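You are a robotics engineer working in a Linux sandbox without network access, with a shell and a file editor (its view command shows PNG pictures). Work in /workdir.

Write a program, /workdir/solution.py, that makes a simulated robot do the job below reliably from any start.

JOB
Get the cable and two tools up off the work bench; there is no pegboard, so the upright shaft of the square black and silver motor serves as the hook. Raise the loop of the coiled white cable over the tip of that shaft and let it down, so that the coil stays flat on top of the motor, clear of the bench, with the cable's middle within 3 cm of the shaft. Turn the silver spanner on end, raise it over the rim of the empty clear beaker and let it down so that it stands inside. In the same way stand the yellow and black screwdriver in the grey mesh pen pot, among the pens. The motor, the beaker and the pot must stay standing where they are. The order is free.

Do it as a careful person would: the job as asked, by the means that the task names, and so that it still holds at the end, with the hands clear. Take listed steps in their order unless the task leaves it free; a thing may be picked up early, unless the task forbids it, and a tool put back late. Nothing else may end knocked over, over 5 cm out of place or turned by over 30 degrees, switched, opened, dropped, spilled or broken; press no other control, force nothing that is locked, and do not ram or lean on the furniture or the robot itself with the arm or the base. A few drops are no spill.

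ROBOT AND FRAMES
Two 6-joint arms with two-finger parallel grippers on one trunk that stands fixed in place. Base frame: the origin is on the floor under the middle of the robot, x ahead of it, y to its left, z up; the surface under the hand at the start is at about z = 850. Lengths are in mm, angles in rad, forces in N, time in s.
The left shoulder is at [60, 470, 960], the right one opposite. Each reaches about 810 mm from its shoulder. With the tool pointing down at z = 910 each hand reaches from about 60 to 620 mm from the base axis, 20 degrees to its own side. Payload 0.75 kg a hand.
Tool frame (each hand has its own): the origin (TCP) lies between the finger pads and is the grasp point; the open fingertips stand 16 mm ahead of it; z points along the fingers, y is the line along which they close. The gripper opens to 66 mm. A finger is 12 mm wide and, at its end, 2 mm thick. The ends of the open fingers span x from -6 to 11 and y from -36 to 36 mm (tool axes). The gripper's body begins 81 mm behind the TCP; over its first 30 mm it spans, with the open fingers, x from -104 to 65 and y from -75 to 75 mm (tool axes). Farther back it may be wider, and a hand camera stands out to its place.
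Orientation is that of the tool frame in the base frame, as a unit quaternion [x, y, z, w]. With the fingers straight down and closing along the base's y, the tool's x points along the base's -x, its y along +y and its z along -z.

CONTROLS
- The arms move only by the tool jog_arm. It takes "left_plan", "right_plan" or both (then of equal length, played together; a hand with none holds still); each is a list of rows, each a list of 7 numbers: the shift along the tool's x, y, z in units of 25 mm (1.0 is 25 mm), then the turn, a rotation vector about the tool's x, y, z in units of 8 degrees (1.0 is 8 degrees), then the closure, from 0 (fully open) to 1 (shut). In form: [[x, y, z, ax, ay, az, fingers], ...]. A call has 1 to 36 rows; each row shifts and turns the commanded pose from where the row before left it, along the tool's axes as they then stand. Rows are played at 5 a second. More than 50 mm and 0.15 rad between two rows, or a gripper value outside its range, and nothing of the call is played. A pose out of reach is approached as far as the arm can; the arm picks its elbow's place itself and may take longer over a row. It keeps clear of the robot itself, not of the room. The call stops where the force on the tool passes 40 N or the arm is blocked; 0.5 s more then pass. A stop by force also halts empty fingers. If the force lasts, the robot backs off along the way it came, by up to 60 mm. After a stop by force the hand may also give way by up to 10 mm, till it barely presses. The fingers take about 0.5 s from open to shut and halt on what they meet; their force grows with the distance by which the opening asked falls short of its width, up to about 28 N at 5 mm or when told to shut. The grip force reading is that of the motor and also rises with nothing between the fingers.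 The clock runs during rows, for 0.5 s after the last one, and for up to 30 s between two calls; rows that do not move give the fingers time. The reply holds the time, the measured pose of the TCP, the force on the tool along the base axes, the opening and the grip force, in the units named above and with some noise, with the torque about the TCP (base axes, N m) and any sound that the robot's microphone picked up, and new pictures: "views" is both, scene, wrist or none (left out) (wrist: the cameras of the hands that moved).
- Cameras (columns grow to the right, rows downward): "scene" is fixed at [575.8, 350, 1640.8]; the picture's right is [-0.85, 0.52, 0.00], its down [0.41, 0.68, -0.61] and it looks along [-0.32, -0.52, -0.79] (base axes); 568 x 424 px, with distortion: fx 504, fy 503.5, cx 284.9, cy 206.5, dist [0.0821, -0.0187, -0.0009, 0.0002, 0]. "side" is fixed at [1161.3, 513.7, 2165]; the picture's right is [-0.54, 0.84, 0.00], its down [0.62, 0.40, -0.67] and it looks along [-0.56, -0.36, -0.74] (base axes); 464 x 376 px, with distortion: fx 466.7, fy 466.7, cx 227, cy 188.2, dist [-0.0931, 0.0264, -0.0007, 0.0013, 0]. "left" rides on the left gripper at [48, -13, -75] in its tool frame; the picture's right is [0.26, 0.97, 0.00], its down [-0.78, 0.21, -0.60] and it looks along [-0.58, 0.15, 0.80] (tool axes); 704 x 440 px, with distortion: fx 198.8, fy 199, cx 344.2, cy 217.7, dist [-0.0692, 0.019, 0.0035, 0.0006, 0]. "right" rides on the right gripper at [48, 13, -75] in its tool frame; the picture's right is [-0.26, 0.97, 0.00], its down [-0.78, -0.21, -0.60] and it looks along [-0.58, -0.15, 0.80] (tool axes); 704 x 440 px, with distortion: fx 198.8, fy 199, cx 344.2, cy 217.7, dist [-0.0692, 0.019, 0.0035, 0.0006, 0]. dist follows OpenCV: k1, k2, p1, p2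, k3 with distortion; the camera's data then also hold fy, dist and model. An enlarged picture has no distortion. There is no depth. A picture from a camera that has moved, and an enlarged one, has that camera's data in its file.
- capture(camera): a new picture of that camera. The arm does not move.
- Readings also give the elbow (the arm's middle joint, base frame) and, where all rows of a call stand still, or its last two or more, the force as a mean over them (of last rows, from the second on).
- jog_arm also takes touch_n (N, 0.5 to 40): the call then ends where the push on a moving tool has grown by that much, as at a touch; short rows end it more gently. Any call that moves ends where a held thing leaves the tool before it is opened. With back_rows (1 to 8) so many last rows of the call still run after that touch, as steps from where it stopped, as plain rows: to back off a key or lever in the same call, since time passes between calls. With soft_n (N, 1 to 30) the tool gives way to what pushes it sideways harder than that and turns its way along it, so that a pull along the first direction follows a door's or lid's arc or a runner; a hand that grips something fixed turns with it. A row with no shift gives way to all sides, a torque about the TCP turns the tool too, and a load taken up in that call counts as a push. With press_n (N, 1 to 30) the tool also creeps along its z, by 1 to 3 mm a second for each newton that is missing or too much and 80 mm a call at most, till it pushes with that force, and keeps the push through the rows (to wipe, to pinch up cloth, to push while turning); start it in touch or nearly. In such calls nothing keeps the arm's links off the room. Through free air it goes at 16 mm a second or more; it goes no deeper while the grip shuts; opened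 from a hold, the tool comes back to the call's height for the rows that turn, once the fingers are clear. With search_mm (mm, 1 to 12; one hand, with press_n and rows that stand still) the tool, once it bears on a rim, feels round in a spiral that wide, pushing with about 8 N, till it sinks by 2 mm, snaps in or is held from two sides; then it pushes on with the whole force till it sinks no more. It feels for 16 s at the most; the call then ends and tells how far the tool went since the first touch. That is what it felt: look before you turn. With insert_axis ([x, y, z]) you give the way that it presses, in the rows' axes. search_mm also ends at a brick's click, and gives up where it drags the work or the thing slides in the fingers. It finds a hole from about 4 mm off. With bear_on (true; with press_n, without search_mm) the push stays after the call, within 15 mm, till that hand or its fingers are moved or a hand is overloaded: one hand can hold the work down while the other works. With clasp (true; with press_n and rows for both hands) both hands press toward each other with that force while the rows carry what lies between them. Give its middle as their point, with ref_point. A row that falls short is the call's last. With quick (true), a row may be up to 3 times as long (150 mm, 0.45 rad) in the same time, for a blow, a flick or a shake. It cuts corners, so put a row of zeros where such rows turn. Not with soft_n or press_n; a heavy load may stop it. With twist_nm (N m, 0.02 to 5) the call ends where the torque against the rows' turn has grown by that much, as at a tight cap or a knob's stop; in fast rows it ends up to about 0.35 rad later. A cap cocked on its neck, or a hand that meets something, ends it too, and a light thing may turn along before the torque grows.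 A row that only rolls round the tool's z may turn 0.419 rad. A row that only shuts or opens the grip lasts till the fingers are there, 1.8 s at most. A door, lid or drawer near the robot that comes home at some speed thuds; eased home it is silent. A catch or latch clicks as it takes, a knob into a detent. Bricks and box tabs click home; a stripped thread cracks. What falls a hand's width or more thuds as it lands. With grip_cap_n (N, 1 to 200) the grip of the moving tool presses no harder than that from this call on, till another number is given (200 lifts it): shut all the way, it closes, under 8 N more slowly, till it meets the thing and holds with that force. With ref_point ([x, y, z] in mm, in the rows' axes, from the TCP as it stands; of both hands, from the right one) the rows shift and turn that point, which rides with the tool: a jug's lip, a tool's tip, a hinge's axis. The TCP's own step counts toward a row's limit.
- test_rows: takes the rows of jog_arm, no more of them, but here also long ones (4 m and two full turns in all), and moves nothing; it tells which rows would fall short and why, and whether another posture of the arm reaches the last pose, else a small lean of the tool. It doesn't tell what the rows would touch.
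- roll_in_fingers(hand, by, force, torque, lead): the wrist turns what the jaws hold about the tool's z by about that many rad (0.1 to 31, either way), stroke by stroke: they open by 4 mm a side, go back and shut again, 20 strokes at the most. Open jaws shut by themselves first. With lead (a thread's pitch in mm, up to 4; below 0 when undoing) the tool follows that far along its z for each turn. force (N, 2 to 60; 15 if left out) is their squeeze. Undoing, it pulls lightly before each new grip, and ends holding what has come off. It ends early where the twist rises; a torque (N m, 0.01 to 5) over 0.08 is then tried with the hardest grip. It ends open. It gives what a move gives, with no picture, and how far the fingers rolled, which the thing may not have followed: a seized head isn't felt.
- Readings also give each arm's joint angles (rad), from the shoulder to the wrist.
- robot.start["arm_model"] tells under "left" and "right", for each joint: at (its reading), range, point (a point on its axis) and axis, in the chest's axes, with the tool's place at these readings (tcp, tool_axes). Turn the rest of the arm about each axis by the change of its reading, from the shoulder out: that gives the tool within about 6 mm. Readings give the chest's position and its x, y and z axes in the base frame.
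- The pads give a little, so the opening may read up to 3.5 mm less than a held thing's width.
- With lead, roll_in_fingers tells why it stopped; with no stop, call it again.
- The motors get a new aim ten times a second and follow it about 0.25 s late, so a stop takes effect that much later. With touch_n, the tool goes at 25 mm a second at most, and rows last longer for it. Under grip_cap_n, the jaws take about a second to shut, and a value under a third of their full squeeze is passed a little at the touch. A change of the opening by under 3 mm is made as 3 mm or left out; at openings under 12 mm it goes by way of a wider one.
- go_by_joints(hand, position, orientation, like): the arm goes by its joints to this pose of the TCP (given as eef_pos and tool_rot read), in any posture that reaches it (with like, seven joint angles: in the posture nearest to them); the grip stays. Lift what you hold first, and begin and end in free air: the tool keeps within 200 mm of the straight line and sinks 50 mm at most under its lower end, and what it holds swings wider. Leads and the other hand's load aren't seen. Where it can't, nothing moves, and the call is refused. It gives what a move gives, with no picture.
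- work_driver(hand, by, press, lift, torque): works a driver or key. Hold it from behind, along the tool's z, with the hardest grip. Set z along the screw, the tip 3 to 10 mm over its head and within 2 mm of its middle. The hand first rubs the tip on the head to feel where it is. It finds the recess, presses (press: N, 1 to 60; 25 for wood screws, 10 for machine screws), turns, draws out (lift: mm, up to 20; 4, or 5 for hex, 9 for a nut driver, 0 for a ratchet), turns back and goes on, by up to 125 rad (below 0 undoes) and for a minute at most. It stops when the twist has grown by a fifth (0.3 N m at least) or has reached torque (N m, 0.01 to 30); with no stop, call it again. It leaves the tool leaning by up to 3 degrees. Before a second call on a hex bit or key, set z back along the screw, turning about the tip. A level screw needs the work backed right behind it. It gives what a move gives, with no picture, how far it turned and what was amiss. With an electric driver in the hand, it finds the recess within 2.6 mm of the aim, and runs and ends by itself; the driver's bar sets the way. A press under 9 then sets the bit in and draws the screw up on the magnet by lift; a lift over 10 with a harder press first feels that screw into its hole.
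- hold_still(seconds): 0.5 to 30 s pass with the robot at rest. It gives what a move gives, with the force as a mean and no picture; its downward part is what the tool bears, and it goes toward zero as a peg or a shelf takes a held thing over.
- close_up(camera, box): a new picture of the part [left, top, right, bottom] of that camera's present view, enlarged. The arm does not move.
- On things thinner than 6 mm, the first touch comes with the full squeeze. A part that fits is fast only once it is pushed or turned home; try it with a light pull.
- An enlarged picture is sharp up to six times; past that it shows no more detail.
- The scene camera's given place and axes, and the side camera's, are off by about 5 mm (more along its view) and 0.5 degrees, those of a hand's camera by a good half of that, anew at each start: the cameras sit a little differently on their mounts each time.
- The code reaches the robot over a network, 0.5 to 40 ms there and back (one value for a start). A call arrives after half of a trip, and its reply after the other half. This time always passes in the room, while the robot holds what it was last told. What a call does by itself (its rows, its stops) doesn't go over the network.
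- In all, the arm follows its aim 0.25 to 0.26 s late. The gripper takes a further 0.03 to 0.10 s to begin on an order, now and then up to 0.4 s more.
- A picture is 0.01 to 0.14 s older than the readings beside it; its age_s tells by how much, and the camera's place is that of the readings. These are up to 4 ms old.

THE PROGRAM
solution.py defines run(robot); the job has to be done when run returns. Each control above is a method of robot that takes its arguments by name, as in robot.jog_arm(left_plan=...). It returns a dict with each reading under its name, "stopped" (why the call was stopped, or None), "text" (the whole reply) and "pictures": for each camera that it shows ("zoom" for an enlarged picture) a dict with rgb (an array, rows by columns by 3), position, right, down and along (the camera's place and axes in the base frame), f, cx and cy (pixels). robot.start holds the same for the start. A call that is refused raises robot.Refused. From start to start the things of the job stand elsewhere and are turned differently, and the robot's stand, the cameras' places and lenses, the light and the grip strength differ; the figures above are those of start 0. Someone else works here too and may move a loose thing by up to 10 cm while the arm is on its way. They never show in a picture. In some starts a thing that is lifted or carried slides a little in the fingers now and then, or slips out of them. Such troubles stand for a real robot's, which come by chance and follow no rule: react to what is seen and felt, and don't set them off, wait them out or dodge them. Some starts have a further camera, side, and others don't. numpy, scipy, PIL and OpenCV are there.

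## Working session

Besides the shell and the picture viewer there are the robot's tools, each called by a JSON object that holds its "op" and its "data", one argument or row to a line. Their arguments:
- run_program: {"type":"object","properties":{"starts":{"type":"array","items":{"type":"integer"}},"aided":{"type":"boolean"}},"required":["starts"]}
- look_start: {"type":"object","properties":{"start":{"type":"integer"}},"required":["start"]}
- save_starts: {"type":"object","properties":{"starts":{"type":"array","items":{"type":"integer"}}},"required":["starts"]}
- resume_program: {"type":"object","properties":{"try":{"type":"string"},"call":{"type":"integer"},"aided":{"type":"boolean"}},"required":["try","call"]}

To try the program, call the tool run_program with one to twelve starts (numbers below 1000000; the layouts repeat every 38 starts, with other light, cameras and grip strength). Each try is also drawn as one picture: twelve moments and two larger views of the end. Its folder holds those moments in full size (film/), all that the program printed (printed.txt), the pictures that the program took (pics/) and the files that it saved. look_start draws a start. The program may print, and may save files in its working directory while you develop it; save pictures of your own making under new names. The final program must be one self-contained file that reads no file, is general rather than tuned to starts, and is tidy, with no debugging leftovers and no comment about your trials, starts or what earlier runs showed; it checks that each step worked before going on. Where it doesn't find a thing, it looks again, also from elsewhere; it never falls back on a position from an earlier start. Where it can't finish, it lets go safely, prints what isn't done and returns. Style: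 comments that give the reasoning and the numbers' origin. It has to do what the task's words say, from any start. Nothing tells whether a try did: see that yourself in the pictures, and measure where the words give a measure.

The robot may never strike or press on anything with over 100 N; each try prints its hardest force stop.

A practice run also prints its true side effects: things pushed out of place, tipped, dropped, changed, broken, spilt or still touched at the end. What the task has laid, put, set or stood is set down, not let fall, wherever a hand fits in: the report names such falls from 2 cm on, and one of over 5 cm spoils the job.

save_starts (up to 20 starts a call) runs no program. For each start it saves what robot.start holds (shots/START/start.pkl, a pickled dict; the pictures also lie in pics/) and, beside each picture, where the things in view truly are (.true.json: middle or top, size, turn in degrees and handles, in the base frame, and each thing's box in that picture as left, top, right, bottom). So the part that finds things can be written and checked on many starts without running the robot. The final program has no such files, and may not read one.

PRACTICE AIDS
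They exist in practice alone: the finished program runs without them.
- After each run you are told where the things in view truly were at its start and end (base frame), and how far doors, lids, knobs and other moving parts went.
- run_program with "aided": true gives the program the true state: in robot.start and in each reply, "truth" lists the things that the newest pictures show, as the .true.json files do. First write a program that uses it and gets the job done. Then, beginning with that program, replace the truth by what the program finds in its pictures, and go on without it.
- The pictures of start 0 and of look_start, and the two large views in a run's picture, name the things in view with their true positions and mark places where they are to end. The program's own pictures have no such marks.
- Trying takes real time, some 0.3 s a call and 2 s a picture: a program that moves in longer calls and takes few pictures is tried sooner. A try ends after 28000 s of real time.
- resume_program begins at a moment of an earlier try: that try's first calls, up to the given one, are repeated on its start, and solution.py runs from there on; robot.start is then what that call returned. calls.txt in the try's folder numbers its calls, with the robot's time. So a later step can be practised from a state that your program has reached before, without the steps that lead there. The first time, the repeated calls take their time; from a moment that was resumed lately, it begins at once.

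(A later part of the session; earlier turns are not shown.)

View /workdir/tmp/a.png

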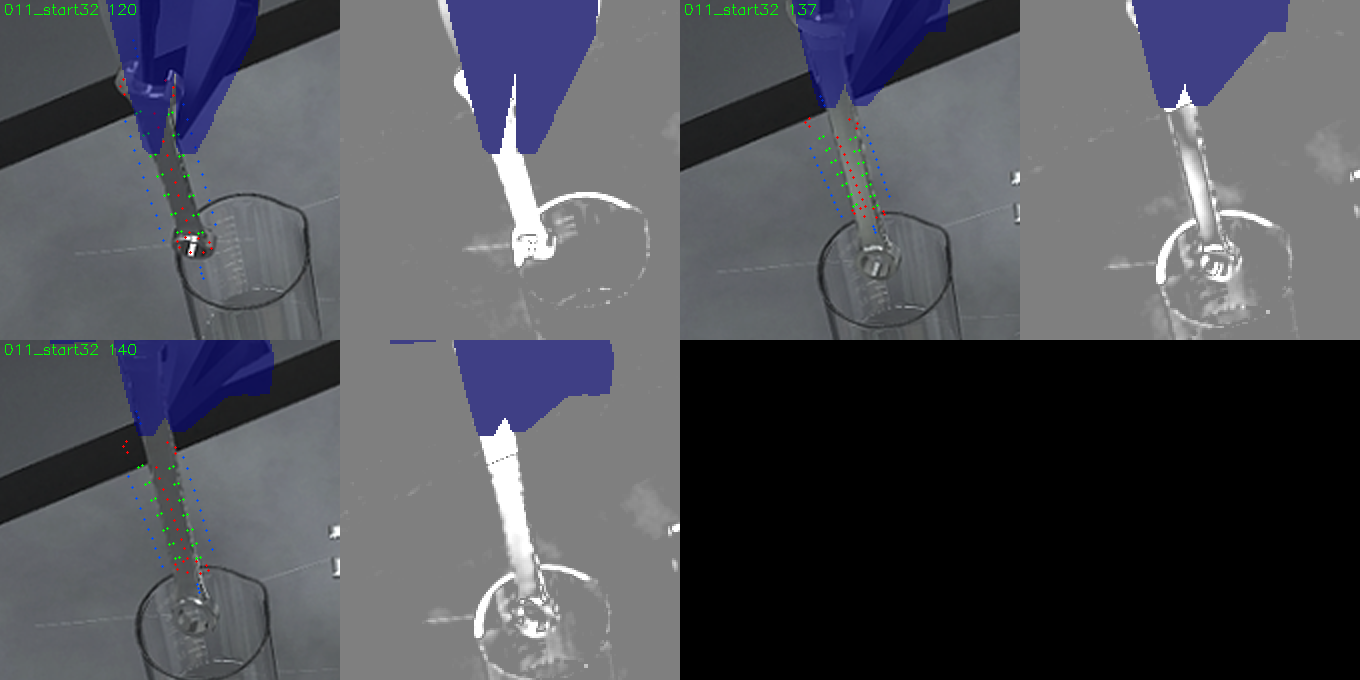

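```bash
cd /workdir/dev; wc -l src/*; cat src/a_geom.py src/b_see.py
```

```text
  184 src/a_geom.py
  322 src/b_see.py
  110 src/c_arm.py
  234 src/d_plan.py
  381 src/e_job.py
 1231 total
import itertools
from dataclasses import dataclass

import cv2
import numpy as np
from scipy.spatial import ConvexHull
from scipy.spatial.transform import Rotation

BENCH = 850.0
UP = np.array([0.0, 0.0, 1.0])
RING_R, RING_TUBE, RING_TO_MIDDLE = 30.0, 5.5, 21.5
MOTOR_H, SHAFT_H = 70.0, 94.0
RIM = {"beaker": (34.5, 95.0), "pot": (38.5, 97.0)}
FLOOR = 4.0
LENGTH = {"spanner": 172.0, "screwdriver": 204.0}
REST = {"cable": 6.0, "spanner": 4.0, "screwdriver": 15.0}
TARGET = {"cable": "motor", "spanner": "beaker", "screwdriver": "pot"}


def unit(v):
    return v / np.linalg.norm(v, axis=-1, keepdims=True)


def level(angle):
    return np.array([np.cos(angle), np.sin(angle), 0.0])


def bearing(v):
    return np.arctan2(v[1], v[0])


def rot_y(a):
    c, s = np.cos(a), np.sin(a)
    return np.array([[c, 0, s], [0, 1, 0], [-s, 0, c]])


def rot_z(a):
    c, s = np.cos(a), np.sin(a)
    return np.array([[c, -s, 0], [s, c, 0], [0, 0, 1]])


def turn(vector):
    return Rotation.from_rotvec(vector).as_matrix()


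def turn_between(a, b):
    return Rotation.from_matrix(b @ a.T).as_rotvec()


def flat_distance(a, b):
    return np.linalg.norm((a - b)[:2])


@dataclass
class Pose:
    p: np.ndarray
    R: np.ndarray

    def __matmul__(self, other):
        return Pose(self.p + self.R @ other.p, self.R @ other.R)

    def inverse(self):
        return Pose(-self.R.T @ self.p, self.R.T)

    def apply(self, points):
        return self.p + np.asarray(points, float) @ self.R.T

    def shifted(self, by):
        return Pose(self.p + by, self.R)

    def toward(self, other, t):
        return Pose(self.p + t * (other.p - self.p), turn(t * turn_between(self.R, other.R)) @ self.R)


def long_end(name, held):
    return 1 if name == "screwdriver" or held.R[:, 0] @ held.p > 0 else -1


def tool_ends(name, held):
    return np.outer((1, -1), (long_end(name, held) * LENGTH[name] / 2, 0, 0))


def pivoted(name, held, droop, swing=0.0):
    hinge = np.array([0, 0, 16 - REST[name]])
    R = rot_z(swing) @ rot_y(-np.sign(long_end(name, held) * held.R[0, 0]) * droop)
    return Pose(hinge - R @ hinge, R) @ held


def stride(a, b):
    return max(np.linalg.norm(b.p - a.p), 240 * np.linalg.norm(turn_between(a.R, b.R))) + 1e-6


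def pen_rods():
    return [(15.5 * level(a) + FLOOR * UP, 41 * level(a) + 144 * UP, 5) for a in np.radians([0, 120, 240])]


BODY = {
    "cable": [((0, 0, -6), (0, 0, 8), 35), ((35, 12, 0), (88, 12, 0), 7), ((35, -12, 0), (88, -12, 0), 7)],
    "spanner": [((-87, 0, 0), (87, 0, 0), 6), ((-73, 0, -3), (-73, 0, 4), 15), ((77, 0, -3), (77, 0, 5), 11)],
    "screwdriver": [((-102, 0, 0), (6, 0, 0), 17), ((6, 0, 0), (102, 0, 0), 3)],
    "motor": [((0, 0, 0), (0, 0, MOTOR_H), 38), ((0, 0, 0), (0, 0, SHAFT_H), 4)],
    "beaker": [((0, 0, 0), (0, 0, 95), 38)],
    "pot": [((0, 0, 0), (0, 0, 98), 41)] + pen_rods(),
    "stood tool": [((0, 0, 95), (0, 0, 195), 70)],
}


def rods(name, pose):
    return [(pose.apply(a), pose.apply(b), r) for a, b, r in BODY[name]]


def rod_distance(points, rod):
    a, b, radius = rod
    length = np.linalg.norm(b - a)
    offset = points - (a + b) / 2
    along = offset @ ((b - a) / length)
    radial = np.sqrt(np.maximum((offset ** 2).sum(-1) - along ** 2, 0)) - radius
    axial = np.abs(along) - length / 2
    return np.hypot(np.maximum(radial, 0), np.maximum(axial, 0)) + np.minimum(np.maximum(radial, axial), 0)


def carried_balls(name):
    if name == "cable":
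        ring = [(*RING_R * level(a), RING_TUBE) for a in np.arange(12) * np.pi / 6]
        return np.array(ring + [(x, y, 0, 6) for x in (58, 80) for y in (-13, 13)])
    half = LENGTH[name] / 2
    return np.array([(x, 0, 0, (17 if x < 11 else 3) if name == "screwdriver" else 10)
                     for x in np.linspace(-half + 10, half - 4, 12)])


UPPER_ARM, FOREARM, HAND, KINK = 305.9, 300.0, 199.7, 0.1974
JOINT_LOW = np.array([-3.05, -1.81, 0.55, -3.05, 0.2, -3.05])
JOINT_HIGH = np.array([3.05, 1.22, 2.75, 3.05, 2.19, 3.05])


def forward(shoulder, q):
    heading = rot_z(q[0])
    elbow = shoulder + UPPER_ARM * (heading @ rot_y(q[1] + KINK))[:, 2]
    forearm = heading @ rot_y(q[1] + q[2])
    R = forearm @ rot_z(q[3]) @ rot_y(q[4]) @ rot_z(q[5])
    return Pose(elbow + FOREARM * forearm[:, 2] + HAND * R[:, 2], R), elbow


def inverse(shoulder, pose):
    w = pose.p - HAND * pose.R[:, 2] - shoulder
    bend = np.arccos(np.clip((w @ w - UPPER_ARM ** 2 - FOREARM ** 2) / (2 * UPPER_ARM * FOREARM), -1, 1))
    lift = (np.arctan2(np.hypot(w[0], w[1]), w[2]) - KINK
            - np.arctan2(FOREARM * np.sin(bend), UPPER_ARM + FOREARM * np.cos(bend)))
    M = (rot_z(bearing(w)) @ rot_y(lift + bend + KINK)).T @ pose.R
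    return np.array([bearing(w), lift, bend + KINK, np.arctan2(M[1, 2], M[0, 2]),
                     np.arccos(np.clip(M[2, 2], -1, 1)), np.arctan2(M[2, 1], -M[2, 0])])


def joint_room(q):
    return min((q - JOINT_LOW).min(), (JOINT_HIGH - q).min())


def pointing(heading, lean=0.0, flipped=False):
    return rot_z(heading) @ rot_y(np.pi - lean) @ rot_z(np.pi * flipped)


def hand_blocks(side, opening):
    def block(*ends):
        return np.array([[x, y, end[4]] for end in ends for x in end[:2] for y in end[2:4]], float)

    blocks = []
    for sign in (1, -1):
        tip, root = sign * (opening / 2 + np.array([[0, 2], [0, 21]]))
        blocks += [block((-5, 7, *tip, 16), (-29, 31, *root, -50)), block((-29, 31, *root, -50), (-24, 26, *root, -81))]
    y = 13 if side == "right" else -13
    return blocks + [block((-27, 27, -75, 75, -81), (-27, 27, -75, 75, -106)),
                     block((46, 65, y - 9, y + 9, -73), (27, 65, y - 9, y + 9, -95)),
                     block((-104, -60, -22, 22, -88), (-104, -25, -22, 22, -132)),
                     block((-25, 25, -30, 30, -106), (-25, 25, -30, 30, -220))]


def fill(block, spacing=16):
    corners = block.reshape(2, 2, 2, 3)
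    weights = []
    for axis in range(3):
        edge = np.linalg.norm(np.diff(corners, axis=axis), axis=-1).max()
        t = np.linspace(0, 1, int(edge / spacing) + 2)
        weights.append(np.stack([1 - t, t], 1))
    return np.einsum("ai,bj,ck,ijkx->abcx", *weights, corners).reshape(-1, 3)
EDGE, EDGE_ACROSS, LIGHT, SHINE, SHADE, YELLOW, CAP, NEW = range(8)


def silhouette(project, shape, solids):
    mask = np.zeros(shape, np.uint8)
    for points in solids:
        pixels = project(points)
        pixels = pixels[pixels[:, 0] > -1e4]
        if len(pixels) > 2:
            cv2.fillConvexPoly(mask, cv2.convexHull(pixels.round().astype(np.int32)), 1)
    return mask


def disc(radius):
    return cv2.getStructuringElement(cv2.MORPH_ELLIPSE, (2 * round(radius) + 1,) * 2)


class View:
    def __init__(self, picture, hidden=(), erased=()):
        self.rgb = picture["rgb"]
        self.place = np.array(picture["position"], float)
        self.axes = np.array([picture[key] for key in ("right", "down", "along")], float)
        self.focal = np.array([picture["f"], picture.get("fy", picture["f"])])
        self.centre = np.array([picture["cx"], picture["cy"]])
        self.dist = picture.get("dist", np.zeros(5))
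        self.size = np.array(self.rgb.shape[1::-1])
        self.clear = 1 - silhouette(self.project, self.rgb.shape[:2], hidden)
        if len(erased):
            gone = silhouette(self.project, self.rgb.shape[:2], erased)[..., None]
            self.rgb = np.where(gone, cv2.medianBlur(self.rgb, 121), self.rgb)

    def project(self, points):
        seen = (np.asarray(points, float) - self.place) @ self.axes.T
        x, y = np.moveaxis(seen[..., :2] / np.maximum(seen[..., 2:], 1e-3), -1, 0)
        k1, k2, p1, p2, k3 = self.dist
        r2 = x * x + y * y
        gain = 1 + r2 * (k1 + r2 * (k2 + r2 * k3))
        bent = np.stack([x * gain + 2 * p1 * x * y + p2 * (r2 + 2 * x * x),
                         y * gain + 2 * p2 * x * y + p1 * (r2 + 2 * y * y)], -1)
        limit = 2.2 * ((np.maximum(self.centre, self.size - self.centre) / self.focal) ** 2).sum()
        return np.where((r2 < limit)[..., None], self.centre + self.focal * bent, -1e5)


def blur(image, sigma):
    return cv2.GaussianBlur(image, (0, 0), sigma)


def cues(log, earlier, clear, grain):
    usual = (log[clear] if clear.any() else log[0])[::7]
    bright = edged = blur(log.mean(2), 0.7)
    new = np.zeros_like(bright)
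    if earlier is not None:
        change = blur(log - earlier, 0.8)
        change -= cv2.medianBlur(np.clip(128.5 + 200 * change, 0, 255).astype(np.uint8), 61) / np.float32(200) - 0.64
        edged = change.mean(2)
        new = np.clip((np.sqrt((change ** 2).mean(2)) - 0.03) / 0.15, 0, 1)
    gx, gy = (cv2.Sobel(edged, cv2.CV_32F, *order, scale=1 / 8) for order in ((1, 0), (0, 1)))
    xx, yy, xy = (blur(product, 0.9) for product in (gx * gx, gy * gy, gx * gy))
    energy = xx + yy + 0.02 ** 2
    light = np.tanh((bright - np.median(usual.mean(1))) / 0.5)
    shine, shade = (np.tanh(cv2.morphologyEx(bright, hat, disc(4 / grain)) / 0.1)
                    for hat in (cv2.MORPH_TOPHAT, cv2.MORPH_BLACKHAT))
    r, g, b = np.moveaxis(blur(log, 1.0) - np.median(usual - usual.mean(1, keepdims=True), 0), -1, 0)
    yellow = np.clip((g - b - np.abs(r - g - 0.1) - 0.1) / 0.25, 0, 1)
    cap = np.clip((np.maximum(r - np.maximum(g, b), b - r) - 0.15) / 0.25, 0, 1)
    return (xx - yy) / energy, 2 * xy / energy, light, shine, shade, yellow, cap, new


class Patch:
    def __init__(self, view, centre, radius, earlier=None):
        self.place = view.place
        along = unit(centre - view.place)
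        right = unit(np.cross(view.axes[1], along))
        self.axes = np.array([right, np.cross(along, right), along])
        distance = np.linalg.norm(centre - view.place)
        grain = np.clip(distance / view.focal[0], 1.0, 1.8)
        self.focal, self.half = distance / grain, int(radius / grain)
        steps = np.arange(-self.half, self.half + 1) / self.focal
        rays = along + steps[None, :, None] * right + steps[:, None, None] * self.axes[1]

        def resample(source):
            pixels = source.project(source.place + rays).astype(np.float32)
            shrink = source.focal[0] / self.focal
            rgb = blur(source.rgb, 0.4 * shrink) if shrink > 1.3 else source.rgb
            rgb = cv2.remap(rgb, pixels, None, cv2.INTER_LINEAR, borderMode=cv2.BORDER_REPLICATE)
            clear = cv2.erode(cv2.remap(source.clear, pixels, None, cv2.INTER_NEAREST), np.ones((5, 5), np.uint8))
            return np.log(rgb + np.float32(12)), clear > 0

        self.log, clear = resample(view)
        earlier, was_clear = resample(earlier) if earlier else (None, True)
        clear &= was_clear
        clear[[0, -1]] = clear[:, [0, -1]] = False
        self.clear = clear.astype(np.float32)
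        self.cues = np.concatenate([cue * clear for cue in cues(self.log, earlier, clear, grain)]).astype(np.float32)

    def project(self, points):
        seen = (points - self.place) @ self.axes.T
        return (self.half + self.focal * seen[..., :2] / np.maximum(seen[..., 2:], 1)).astype(np.float32)

    def share(self, points):
        return float(cv2.remap(self.clear, self.project(points)[None], None, cv2.INTER_NEAREST).mean())

    def score(self, model, R, places):
        points, tangents = model.points @ R.T, model.tangents @ R.T
        rays = points + places.mean(0) - self.place
        across = unit(np.cross(tangents, rays) + 1e-9)
        points = points + model.offsets[:, None] * across + model.lifts[:, None] * np.cross(tangents, across)
        points, rays, tangents = points @ self.axes.T, rays @ self.axes.T, tangents @ self.axes.T
        run = tangents[:, :2] * rays[:, 2:] - rays[:, :2] * tangents[:, 2:]
        double = 2 * np.arctan2(run[:, 1], run[:, 0])
        weights = model.weights * np.select([model.cues == EDGE, model.cues == EDGE_ACROSS],
                                            [-np.cos(double), -np.sin(double)], 1)
        origins, points = ((places - self.place) @ self.axes.T).astype(np.float32), points.astype(np.float32)
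        scale = np.float32(self.focal) / np.maximum(origins[:, 2:] + points[:, 2], 1)
        u = (origins[:, :1] + points[:, 0]) * scale + self.half
        v = np.clip((origins[:, 1:2] + points[:, 1]) * scale + self.half, 0, 2 * self.half)
        v += (model.cues * (2 * self.half + 1)).astype(np.float32)
        return cv2.remap(self.cues, u, v, cv2.INTER_LINEAR) @ weights.astype(np.float32)


def segment(a, b, count, thick=0):
    points = np.linspace(a, b, count)
    return [(point, unit(points[-1] - points[0]), thick) for point in points]


def axis(low, high, count, thick=0, y=0):
    return segment((low, y, 0), (high, y, 0), count, thick)


def circle(centre, radius, count, span=(0, 360)):
    angles = np.radians(span[0] + (np.arange(count) + 0.5) / count * (span[1] - span[0]))
    return [(centre + radius * level(a), level(a + np.pi / 2), 0) for a in angles]


def square(half, z, count):
    corners = [half * 2 ** 0.5 * level(a) + z * UP for a in np.radians([45, 135, 225, 315, 45])]
    return [spot for a, b in zip(corners, corners[1:]) for spot in segment(a + (b - a) / 6, b + (a - b) / 6, count)]


def pens(low, high, count):
    return [spot for a, b, _ in pen_rods() for spot in segment(a + low * (b - a), a + high * (b - a), count)]


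class Model:
    def __init__(self, period, *parts):
        rows, self.marks = [], []
        for spots, *marks in parts:
            for cue, offset, weight in marks:
                self.marks.append((cue, offset, weight))
                sides = {-offset, offset}
                channels = (EDGE, EDGE_ACROSS) if cue == EDGE else (cue,)
                rows += [(*point, *tangent, side, max(thick ** 2 - side ** 2, 0) ** 0.5, channel,
                          weight / len(spots) / len(sides), len(self.marks) - 1)
                         for (point, tangent, thick), side, channel in itertools.product(spots, sides, channels)]
        table = np.array(rows)
        self.points, self.tangents = table[:, :3], table[:, 3:6]
        self.offsets, self.lifts, self.cues = table[:, 6], table[:, 7], table[:, 8].astype(int)
        counted = (self.cues != EDGE_ACROSS) & (table[:, 9] > 0)
        self.weights = table[:, 9] / table[counted, 9].sum()
        self.part = table[:, 10].astype(int)
        self.outline = self.points[counted]
        self.reach = np.hypot(*self.outline[:, :2].T).max()
        self.period = np.radians(period)


HANDLE = [(axis(-93, -87, 2, 14), (YELLOW, 6, 2), (YELLOW, 24, -2)),
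          (axis(-74, -28, 3, 15), (YELLOW, 0, -2.5)),
          (axis(-16, 0, 2, 13), (YELLOW, 7, 3), (YELLOW, 21, -2)),
          (axis(-112, 16, 2), (YELLOW, 0, -1.5))]
MODELS = {
    "cable": Model(
        360,
        (circle((0, 0, 0), RING_R, 14, (-70, 250)), (EDGE, RING_TUBE, 3), (LIGHT, 0, 4), (LIGHT, 10, -4)),
        (axis(57, 71, 2, y=12.5) + axis(57, 71, 2, y=-12.5), (EDGE, 6, 1.2), (LIGHT, 0, 1.8), (LIGHT, 12, -1))),
    "spanner": Model(
        360,
        (segment((-52, 7.5, 0), (60, 5.2, 0), 7) + segment((-52, -7.5, 0), (60, -5.2, 0), 7), (EDGE, 0, 2)),
        (axis(-52, 60, 6), (LIGHT, 2, 1.5), (SHINE, 3, 1), (LIGHT, 11, -0.7), (EDGE, 19, -0.5), (YELLOW, 0, -2)),
        (axis(-115, -97, 2) + axis(97, 115, 2), (EDGE, 5, -0.7)),
        (circle((75.5, 0, 1), 8.5, 8, (-140, 140)), (EDGE, 0, 2), (SHINE, 0, 0.3)),
        (circle((75.5, 0, 1), 2, 2), (SHINE, 0, -0.4), (SHADE, 0, 1)),
        (circle((-72, 0, 0), 12.5, 3, (50, 145)) + circle((-72, 0, 0), 12.5, 3, (-145, -50)),
         (EDGE, 0, 0.7), (SHINE, 0, 1.2), (LIGHT, 0, 0.3))),
    "screwdriver": Model(
        360,
        *HANDLE,
        (axis(-75, -30, 4, 15), (LIGHT, 6, -0.5)),
        (axis(-85, -35, 4), (EDGE, 16.5, 0.8)),
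        (axis(14, 82, 7), (EDGE, 2, 2.4), (SHINE, 0, 1.8))),
    "motor": Model(
        90,
        (square(27, MOTOR_H - 1, 3), (EDGE, 0, 4)),
        (square(21, MOTOR_H, 2), (LIGHT, 0, 3)),
        (square(34, MOTOR_H - 4, 2), (LIGHT, 0, -2)),
        (square(27, 3, 2), (EDGE, 0, 1.5)),
        (square(24, 35, 2), (LIGHT, 0, -1)),
        (segment((0, 0, MOTOR_H + 5), (0, 0, SHAFT_H - 4), 2), (EDGE, 3.5, 1.3), (SHADE, 3, 0.7))),
    "beaker": Model(
        0,
        (circle((0, 0, 95), 34, 24), (EDGE, 0, 2.5), (SHADE, 0, 5), (SHADE, 4, -2.5), (SHINE, 0, -1)),
        (circle((0, 0, 2), 32, 12), (EDGE, 0, 1.2)),
        (segment((0, 0, 15), (0, 0, 80), 5), (EDGE, 32.5, 1.7), (SHADE, 32.5, 0.5))),
    "pot": Model(
        120,
        (circle((0, 0, 97), 39, 20), (EDGE, 0, 3), (SHINE, 0, 4), (SHINE, 4.5, -1.5)),
        (circle((0, 0, 3), 39, 12), (EDGE, 0, 2.5)),
        (pens(0.8, 0.95, 2), (CAP, 0, 3), (CAP, 10, -2), (EDGE, 4, 1.5), (LIGHT, 0, -1.5)),
        (pens(0.25, 0.65, 3), (EDGE, 3, 1.5), (LIGHT, 0, 1))),
}


RAISED = {
    "cable": MODELS["cable"],
    "spanner": Model(
        360,
        (segment((-52, 7, 0), (60, 5.2, 0), 7) + segment((-52, -7, 0), (60, -5.2, 0), 7), (EDGE, 1, 3)),
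        (axis(-52, 60, 10), (NEW, 0, 4), (NEW, 13, -3)),
        (circle((75.5, 0, 1), 8.5, 8), (NEW, 0, 1.5)),
        (circle((-72, 0, 0), 11.5, 3, (50, 145)) + circle((-72, 0, 0), 11.5, 3, (-145, -50)), (NEW, 0, 1.5)),
        (axis(-110, -98, 3) + axis(98, 110, 3), (NEW, 0, -3))),
    "screwdriver": Model(
        360,
        *HANDLE,
        (axis(22, 96, 8), (EDGE, 2, 2.5), (NEW, 0, 2.5), (NEW, 8, -2), (YELLOW, 0, -2)),
        (axis(110, 122, 3), (NEW, 0, -1))),
}
STOOD = {
    **RAISED,
    "screwdriver": Model(
        360,
        (axis(-95, -87, 2, 14), (YELLOW, 7, 3), (YELLOW, 26, -2)),
        (axis(-16, 0, 2, 13), (YELLOW, 6, 2)),
        (axis(-78, -24, 5), (NEW, 8, 2), (NEW, 25, -1.5), (EDGE, 16, 1))),
}


def grid(spans, steps):
    axes = [np.arange(-int(span / step), int(span / step) + 1) * step for span, step in zip(spans, steps)]
    return np.stack(np.meshgrid(*axes, indexing="ij"), -1).reshape(-1, len(axes))


def fit(patches, model, pose, shift, twist, step=3.0, doubt=0.02):
    spans = np.array([*shift, *twist], float)
    steps = step * np.array([1, 1, 1, *[1 / model.reach] * 3])
    best, window = np.zeros(6), spans
    for _ in range(3):
        moves, turns = best[:3] + grid(window[:3], steps[:3]), best[3:] + grid(window[3:], steps[3:])
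        scores = np.array([sum(patch.score(model, R, pose.p + moves) for patch in patches) for R in turn(turns) @ pose.R])
        away = ((moves / (spans[:3] + 1e-9)) ** 2).sum(1) + ((turns / (spans[3:] + 1e-9)) ** 2).sum(1)[:, None]
        k, n = np.unravel_index(np.argmax(scores - doubt * away), scores.shape)
        best = np.concatenate([moves[n], turns[k]])
        window, steps = 1.01 * steps * (spans > 0), steps / 2
    return float(scores[k, n]), Pose(pose.p + best[:3], turn(best[3:]) @ pose.R)


def search(patch, model, centre, spans, count=8):
    found = []
    step = 6.0 / model.reach
    yaws = np.linspace(0, model.period, int(model.period / step) + 1, endpoint=False)
    tiles = np.ceil(np.array(spans) / 72).astype(int)
    half = np.array(spans) / tiles
    for i, j in np.ndindex(*tiles):
        places = centre + (*((2 * np.array([i, j]) + 1 - tiles) * half), 0) + grid((*(half + 2), 0), (4, 4, 1))
        if patch.share(places[::37]) == 0:
            continue
        scores = np.array([patch.score(model, rot_z(yaw), places) for yaw in yaws])
        best, turned = scores.max(0), scores.argmax(0)
        for _ in range(3):
            n = best.argmax()
            found.append((best[n], Pose(places[n], rot_z(yaws[turned[n]]))))
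            best[np.linalg.norm(places - places[n], axis=1) < 12] = -1
    found.sort(key=lambda item: -item[0])
    twist = (0, 0, step if model.period else 0)
    return sorted((fit([patch], model, pose, (4, 4, 0), twist, 2.0, 0) for _, pose in found[:count]), key=lambda item: -item[0])


def share(patch, model, pose):
    return patch.share(pose.apply(model.outline))


def find_hand(patches, tcp, solids, height):
    moves = grid((48, 48, height), (2, 2, 4))
    scores = -0.05 * ((moves / (48, 48, 20)) ** 2).sum(1)
    for patch in patches:
        hand, whole = (silhouette(patch.project, patch.clear.shape, part) for part in (solids[:5], solids))
        fringe = cv2.dilate(hand, disc(9)) > whole
        template = (hand / max(hand.sum(), 1) - fringe / max(fringe.sum(), 1)).astype(np.float32)
        new = np.split(patch.cues, 8)[NEW] - patch.clear / 2
        match = cv2.matchTemplate(np.pad(new, 80), template, cv2.TM_CCORR)
        scores += cv2.remap(match, 80 + patch.project(tcp + moves)[None] - patch.project(tcp), None, cv2.INTER_LINEAR)[0]
    return scores.max() / len(patches), moves[scores.argmax()]


def find_held(patches, name, tool, held, height):
    model, found = RAISED[name], []
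    moves = grid((20, 8, 8), (5, 4, 4))
    away = 0.02 * ((moves / (20, 8, 8)) ** 2).sum(1)
    for droop, swing in itertools.product(np.radians(np.arange(-72, 73, 4)), np.radians([-6, -3, 0, 3, 6])):
        slipped = pivoted(name, held, droop, swing)
        if long_end(name, held) * slipped.R[2, 0] > -0.6:
            pose = tool @ slipped
            places = pose.p + np.outer(moves[:, 0], pose.R[:, 0]) + moves[:, [1, 2, 0]] * (1, 1, 0)
            scores = sum(patch.score(model, pose.R, places) for patch in patches) - away - 0.1 * abs(droop)
            found.append((scores.max(), Pose(places[scores.argmax()], pose.R)))
    return fit(patches, model, max(found, key=lambda item: item[0])[1], (5, 5, height), (0.06, 0.06, 0.06))


def find_stood(patch, name, end, foot):
    found = []
    feet = grid((36, 36, 0), (4, 4, 1))
    rolls = (0, 45, 90, 135) if name == "spanner" else (0,)
    for angles in itertools.product(range(0, 360, 10), (6, 12, 18, 24, 30, 35, 40, 45), rolls):
        heading, lean, roll = np.radians(angles)
        frame = rot_z(heading) @ rot_y(lean) @ rot_z(roll)
        lifted = max(92 - 72 / np.tan(lean), 0)
        at_rim = feet + (92 - lifted) * np.tan(lean) * level(heading)
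        inside = np.maximum(np.linalg.norm(feet, axis=1), np.linalg.norm(at_rim, axis=1)) < 41
        places = foot + feet[inside] + lifted * UP + LENGTH[name] / 2 * frame[:, 2]
        R = frame @ rot_y(end * np.pi / 2)
        scores = patch.score(STOOD[name], R, places)
        found.append((scores.max(), Pose(places[scores.argmax()], R)))
    return fit([patch], STOOD[name], max(found, key=lambda item: item[0])[1], (4, 4, 4), (0.06, 0.06, 0))
```

```bash
cd /workdir/dev; cat src/c_arm.py src/d_plan.py
```

```text
class Setback(Exception):
    pass


OPEN = 66.0
HELD_WIDTH = {"cable": (6, 16), "spanner": (2, 21), "screwdriver": (22, 38)}


class Arm:
    def __init__(self, robot, side):
        self.robot, self.side = robot, side
        sign = 1 if side == "left" else -1
        start = robot.start
        self.shoulder = np.array(start["chest position"]) + start["arm_model"][side]["point"][1]
        self.parked = Pose(np.array([190.0, 300 * sign, BENCH + 280]), pointing(-0.9 * sign))
        self.offset = np.zeros(3)
        self.closure = 0.0
        self.shapes = {}
        self.read(start)
        self.aim = self.pose

    def read(self, reply):
        self.pose = Pose(reply[self.side + "_eef_pos"] + self.offset,
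                         Rotation.from_quat(reply[self.side + "_tool_rot"]).as_matrix())
        self.opening = reply[self.side + "_gripper_width"]

    def correct(self, by):
        by = np.clip(self.offset + by, -60, 60) - self.offset
        self.offset, self.shoulder = self.offset + by, self.shoulder + by
        self.pose, self.aim = self.pose.shifted(by), self.aim.shifted(by)

    def joints(self, pose):
        return inverse(self.shoulder, pose)

    def slack(self, pose):
        return joint_room(self.joints(pose))

    def shape(self, opening):
        key = round(opening / 4)
        if key not in self.shapes:
            blocks = [fill(b) for b in hand_blocks(self.side, 4 * key)]
            self.shapes[key] = np.concatenate(blocks[:4]), np.concatenate(blocks[4:])
        return self.shapes[key]

    def solids(self):
        elbow = forward(self.shoulder, self.joints(self.pose))[1]
        cube = 35 * np.array(list(itertools.product((-1, 1), repeat=3)))
        links = [np.concatenate([elbow + cube, end + cube]) for end in (self.shoulder, self.pose.apply((0, 0, -HAND)))]
        return [self.pose.apply(fill(block)) for block in hand_blocks(self.side, self.opening)] + links

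    def holds(self):
        return self.closure == 1 and self.opening > 1

    def play(self, poses, closures=None, **options):
        rows, last = [], self.aim
        for pose, closure in zip(poses, closures or [self.closure] * len(poses)):
            step = last.inverse() @ pose
            rows.append([*(step.p / 25).tolist(), *(np.degrees(turn_between(np.eye(3), step.R)) / 8).tolist(), closure])
            last = pose
        self.closure = rows[-1][6]
        for first in range(0, len(rows), 36):
            reply = self.robot.jog_arm(**{self.side + "_plan": rows[first:first + 36]}, views="none", **options)
            self.read(reply)
            if reply["stopped"]:
                self.aim = self.pose
                raise Setback(f"the {self.side} arm was {reply['stopped']}")
        self.aim = Pose(self.pose.p, last.R)

    def glide(self, poses, speed):
        sag = self.aim.R @ self.pose.R.T
        poses = [self.aim] + [Pose(pose.p, sag @ pose.R) for pose in poses]
        cost = np.cumsum([0] + [stride(a, b) for a, b in zip(poses, poses[1:])])
        count = int(1.5 * cost[-1] / speed) + 1
        t = np.arange(1, count + 1) / count
        places = np.interp((3 * t ** 2 - 2 * t ** 3) * cost[-1], cost, np.arange(len(poses)))
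        first = np.minimum(places.astype(int), len(poses) - 2)
        self.play([poses[i].toward(poses[i + 1], s - i) for i, s in zip(first, places)])

    def move(self, pose, speed=18.0):
        self.glide([pose], speed)
        self.settle(pose)

    def settle(self, pose):
        for _ in range(3):
            if flat_distance(pose.p, self.pose.p) < 2.5 and abs(pose.p[2] - self.pose.p[2]) < 8:
                break
            self.glide([pose], 18.0)

    def set_fingers(self, opening):
        self.play([self.aim] * 3, [1 - opening / OPEN] * 3)

    def press(self, rows, closure):
        self.play([self.aim] * rows, [closure] * rows, press_n=3, insert_axis=(-UP @ self.aim.R).tolist())

    def shut(self):
        try:
            self.press(6, 1.0)
        except Setback:
            self.play([self.aim] * 5, [1.0] * 5)

    def lower(self, pose):
        for _ in range(12):
            height = self.pose.p[2]
            rows = int(np.clip((height - pose.p[2]) / 1.5 + 4, 6, 16))
            self.press(rows, self.closure)
            if height - self.pose.p[2] < 0.2 * rows or self.pose.p[2] < pose.p[2] - 25:
                break
            if self.pose.p[2] > pose.p[2] + 20 and flat_distance(self.pose.p, pose.p) > 4:
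                self.glide([pose.shifted((self.pose.p - pose.p) * UP)], 18)
        return self.pose.p[2] - pose.p[2]
CLUTTER_TOP = BENCH + 80
ABOVE_ALL = BENCH + 160
SAFE_GAP = 8.0
GOOD_GAP = 30.0
WIDE_GAP = 50.0
GRIP_OPENING = {"cable": 34.0, "spanner": 42.0, "screwdriver": 62.0}
LET_GO = {"cable": 20.0, "spanner": 40.0, "screwdriver": 56.0}


class Room:
    def __init__(self, things, stood, arms, arm, without=()):
        self.arm, self.things = arm, things
        self.rods = [rod for name, pose in things.items() if name not in without for rod in rods(name, pose)]
        self.rods += [rod for name in stood for rod in rods("stood tool", things[name])]
        self.rods.append((np.zeros(3), 2000 * UP, 40))
        for other in arms:
            self.rods.append((other.shoulder - 130 * UP, other.shoulder + 40 * UP, 85))
            if other is not arm:
                tool = other.pose
                wrist = tool.apply((0, 0, -HAND))
                elbow = forward(other.shoulder, other.joints(tool))[1]
                self.rods += [(tool.apply((0, 0, 16)), tool.apply((0, 0, -81)), 70),
                              (tool.apply((-15, 0, -75)), tool.apply((-15, 0, -135)), 110),
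                              (tool.p, wrist, 50), (wrist, elbow, 50), (elbow, other.shoulder, 50)]
        self.bounds = [(np.minimum(a, b) - r, np.maximum(a, b) + r) for a, b, r in self.rods]
        corners = [pose.p[:2] for pose in things.values()] + [a.shoulder[:2] for a in arms]
        self.sides = ConvexHull(corners + [(-100, 0)]).equations

    def over_clutter(self, points):
        inside = 45 - (points[:, :2] @ self.sides[:, :2].T + self.sides[:, 2]).max(1)
        return np.maximum(np.maximum(inside, points[:, 2] - CLUTTER_TOP), SAFE_GAP).min()

    def limbs(self, tool, opening):
        fingers, body = (tool.apply(points) for points in self.arm.shape(opening))
        elbow = forward(self.arm.shoulder, self.arm.joints(tool))[1]
        return fingers, body, np.linspace(tool.apply((0, 0, -HAND)), elbow, 8)

    def ball_gap(self, points, radii):
        low, high = points.min(0) - 35 - WIDE_GAP, points.max(0) + 35 + WIDE_GAP
        near = [rod for rod, (a, b) in zip(self.rods, self.bounds) if (a < high).all() and (b > low).all()]
        return min([WIDE_GAP] + [(rod_distance(points, rod) - radii).min() for rod in near])

    def gap(self, tool, opening, load=None):
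        fingers, body, forearm = self.limbs(tool, opening)
        gaps = [body[:, 2].min() - BENCH, self.over_clutter(body),
                self.ball_gap(np.concatenate([fingers, body]), 0), self.ball_gap(forearm, 35)]
        if load is not None:
            gaps.append(self.ball_gap(tool.apply(load[:, :3]), load[:, 3]))
        return min(gaps)

    def way(self, goal, opening, load=None, swayed=None):
        arm = self.arm
        swayed = np.array([(0.0, 0, 16, 0)]) if swayed is None else swayed
        least = min(SAFE_GAP, min(self.gap(pose, opening, load) for pose in (arm.pose, goal)) - 3)
        q0, q1 = arm.joints(arm.pose), arm.joints(goal)
        t = np.linspace(0, 1, int(np.abs(q1 - q0).max() / 0.07) + 8)[1:-1]
        best, limit = None, np.inf
        for arch, wrist_lead in itertools.product((0, 0.1, 0.2, 0.35, 0.5, 0.7), (0, 0.9, -0.9)):
            path = q0 + np.outer(t, q1 - q0)
            path[:, 1] -= arch * np.sin(np.pi * t) ** 0.6
            path[:, 3:] += np.outer(wrist_lead * t * (1 - t), (q1 - q0)[3:])
            poses = [forward(arm.shoulder, q)[0] for q in path] + [goal]
            cost = 0
            for before, pose in zip([arm.pose] + poses, poses):
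                gap, balls = self.gap(pose, opening, load), pose.apply(swayed[:, :3])
                risk = (2 * ((WIDE_GAP - min(gap, self.ball_gap(balls, swayed[:, 3]) + 10)) / 20) ** 3
                        + (max(ABOVE_ALL - balls[:, 2].min(), 0) / 40) ** 2)
                cost += np.inf if gap < least else (0.5 + risk) * stride(before, pose)
                if cost >= limit:
                    break
            else:
                best, limit = poses, cost
        if best is None:
            raise Setback("there is no free way for the arm")
        return best

    def clear_share(self, tool, camera, points):
        fingers, body, forearm = self.limbs(tool, 20)
        solid = np.concatenate([fingers, body, forearm]) - camera
        radii = np.repeat([5, 12, 40], [len(fingers), len(body), len(forearm)])[:, None]
        along = solid @ unit(points - camera).T
        aside = (solid ** 2).sum(1)[:, None] - along ** 2
        hidden = ((aside < radii ** 2) & (along < np.linalg.norm(points - camera, axis=1))).any(0)
        return 1 - hidden.mean()


def raised(arm, pose, most):
    for lift in np.arange(most, 0, -10.0):
        if arm.slack(pose.shifted(lift * UP)) > 0.06:
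            return pose.shifted(lift * UP)
    return pose


def lookout(arm, R, spot):
    for height, inward in itertools.product((ABOVE_ALL, ABOVE_ALL - 30, ABOVE_ALL - 60), range(0, 81, 20)):
        back = (height - spot[2]) / -R[2, 2] + 16
        pose = Pose(spot - back * R[:, 2] + inward * unit((arm.shoulder - spot) * (1, 1, 0)), R)
        if arm.slack(pose) > 0.06:
            return pose
    raise Setback("the hand cannot get a view of it")


def shortfall(gap):
    return np.inf if gap < SAFE_GAP - 4 else (max(GOOD_GAP - gap, 0) / 10) ** 2


def strain(arm, poses):
    slack = min(arm.slack(pose) for pose in poses)
    return np.inf if slack < 0.08 else 30 * max(0.4 - slack, 0) ** 2


def grasps(name):
    half = GRIP_OPENING[name] / 2 + 2
    tips = np.array([(x, y, 16) for x in (-5, 7) for y in (-half, half)])

    def grasp(spot, heading, lean, flipped, roll=0.0):
        R = turn(roll * level(heading)) @ pointing(heading, lean, flipped)
        depth = (REST[name] + (tips @ R[2]).min() - R[2, 0]) / R[2, 2]
        return Pose(spot - R @ (1, 0, depth), R)

    if name == "cable":
        angles, leans = np.radians(np.arange(60, 301, 20)), np.radians([0, 12, 24, 32, 38])
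        for angle, side, lean in itertools.product(angles, (1, -1), leans):
            cost = 2 * lean + 0.8 * (abs(angle - np.pi) - 0.9) ** 2
            yield cost, grasp(RING_R * level(angle), angle + side * np.pi / 2, lean, False)
        return
    if name == "spanner":
        spots, rolls = (-34, 40), (0,)
    else:
        spots, rolls = (-58, -70), np.radians([0, 10, -10, 18, -18])
    for spot, roll, lean, flipped in itertools.product(spots, rolls, np.radians([-20, -10, 0, 10, 20, 30]), (True, False)):
        cost = 4 * abs(lean) + 7 * abs(roll) + 0.7 * (not flipped) + 0.5 * (spot != spots[0])
        yield cost, grasp(np.array([spot, 0, 0]), np.pi * (spot > 0), lean, flipped, roll)


TILT = np.radians(8)
FOOT_AHEAD = {"spanner": 8.0, "screwdriver": 14.0}
HOVER = {"cable": 48.0, "spanner": 130.0, "screwdriver": 158.0}


@dataclass
class Placing:
    cost: float
    down: Pose
    above: Pose
    away: Pose


def placings(name, held, target):
    if name == "cable":
        for yaw in np.radians(np.arange(0, 360, 15)):
            flat = rot_z(yaw) @ (np.eye(3) if held.R[2, 2] < 0 else np.diag([1.0, -1, -1]))
            off_finger = unit((flat @ held.R.T @ held.p) * (1, 1, 0))
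            ring = Pose(target.p + (MOTOR_H + REST[name]) * UP - 8 * level(yaw) - 2 * off_finger, flat)
            down = ring @ held.inverse()
            yield Placing(0, down, down.shifted(HOVER[name] * UP), down.shifted(40 * UP))
        return
    tip, top = held.apply(tool_ends(name, held))
    along = unit(tip - top)
    across = unit(np.cross((0, 0, 1), along))
    in_hand = np.stack([along, across, np.cross(along, across)])
    askews = np.radians([0, 30, -30] if name == "screwdriver" else [0])
    for heading, askew in itertools.product(np.radians(np.arange(0, 360, 15)), askews):
        toward = heading + askew
        cost = abs(askew)
        if name == "screwdriver":
            cost += (1 + np.cos(3 * (toward - bearing(target.R[:, 0])))) ** 2
        way = -np.cos(TILT) * UP - np.sin(TILT) * level(toward)
        side = unit(np.cross(level(heading), way))
        R = np.stack([way, side, np.cross(way, side)], 1) @ in_hand
        down = Pose(target.p + FLOOR * UP + FOOT_AHEAD[name] * level(toward) - R @ tip, R)
        yield Placing(cost, down, down.shifted(HOVER[name] * UP), down.shifted(-40 * R[:, 2] + 10 * UP))


def load_balls(name, held):
    balls = carried_balls(name)
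    return np.column_stack([held.apply(balls[:, :3]), balls[:, 3]])


def best_placing(room, cameras, name, held, target, start, habit=0.15, limit=np.inf, shun=()):
    arm, options = room.arm, []
    q0 = arm.joints(start)
    for placing in placings(name, held, target):
        q = arm.joints(placing.above)
        if joint_room(q) > 0.08:
            placing.cost += strain(arm, [placing.above, placing.down, placing.away]) + habit * np.abs(q - q0)[3:].sum()
            placing.cost += 20 * sum(np.linalg.norm(turn_between(R, placing.above.R)) < 0.45 for R in shun)
            options.append(placing)
    load = load_balls(name, held)
    mouth = target.apply([(*32 * level(a)[:2], 85) for a in np.arange(8) * np.pi / 4])
    best = None
    for placing in sorted(options, key=lambda option: option.cost):
        if placing.cost >= limit:
            break
        if name == "cable":
            plugs = placing.down.apply(load[-4:, :3])
            under = plugs * (1, 1, 0) + (BENCH + 10) * UP
            crowding = min([np.inf] + [rod_distance(under, rod).min() for other, pose in room.things.items()
                                       if other not in ("cable", "motor") for rod in rods(other, pose)])
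            placing.cost += (max(80 - crowding, 0) / 30) ** 2
            gap = min(room.gap(placing.above, LET_GO[name]) + 12, room.over_clutter(plugs) + 8, crowding)
        else:
            gap = min(room.gap(placing.down, LET_GO[name]), room.gap(placing.away, LET_GO[name]) + 8)
        placing.cost += shortfall(gap)
        if placing.cost >= limit:
            continue
        shares = [min(room.clear_share(placing.above, camera, points) for points in (placing.above.apply(load[:, :3]), mouth))
                  for camera in cameras]
        placing.cost += 8 * (1 - max(shares)) ** 2 + 2 * (1 - min(shares)) ** 2
        if placing.cost < limit:
            best, limit = placing, placing.cost
    return best


def best_grasp(rooms, cameras, name, thing, target, tried, habit=0.0):
    options = []
    for room in rooms:
        for cost, grip in grasps(name):
            tool = thing @ grip
            cost += strain(room.arm, [tool, tool.shifted(60 * UP)])
            cost += sum(side == room.arm.side and np.allclose(grip.R, old.R) for side, old in tried)
            options.append((cost + habit * np.linalg.norm(turn_between(room.arm.pose.R, tool.R)), room, grip))
    best, limit = None, np.inf
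    for cost, room, grip in sorted(options, key=lambda option: option[0]):
        if cost >= limit:
            break
        tool = thing @ grip
        cost += shortfall(min(room.gap(tool.shifted(lift * UP), GRIP_OPENING[name]) for lift in (0, 70)))
        placing = cost < limit and best_placing(room, cameras, name, grip.inverse(), target, tool, limit=limit - cost)
        if placing:
            best, limit = (room.arm, grip), cost + placing.cost
    if best is None:
        raise Setback("no hand can take it from where it lies")
    return best
```

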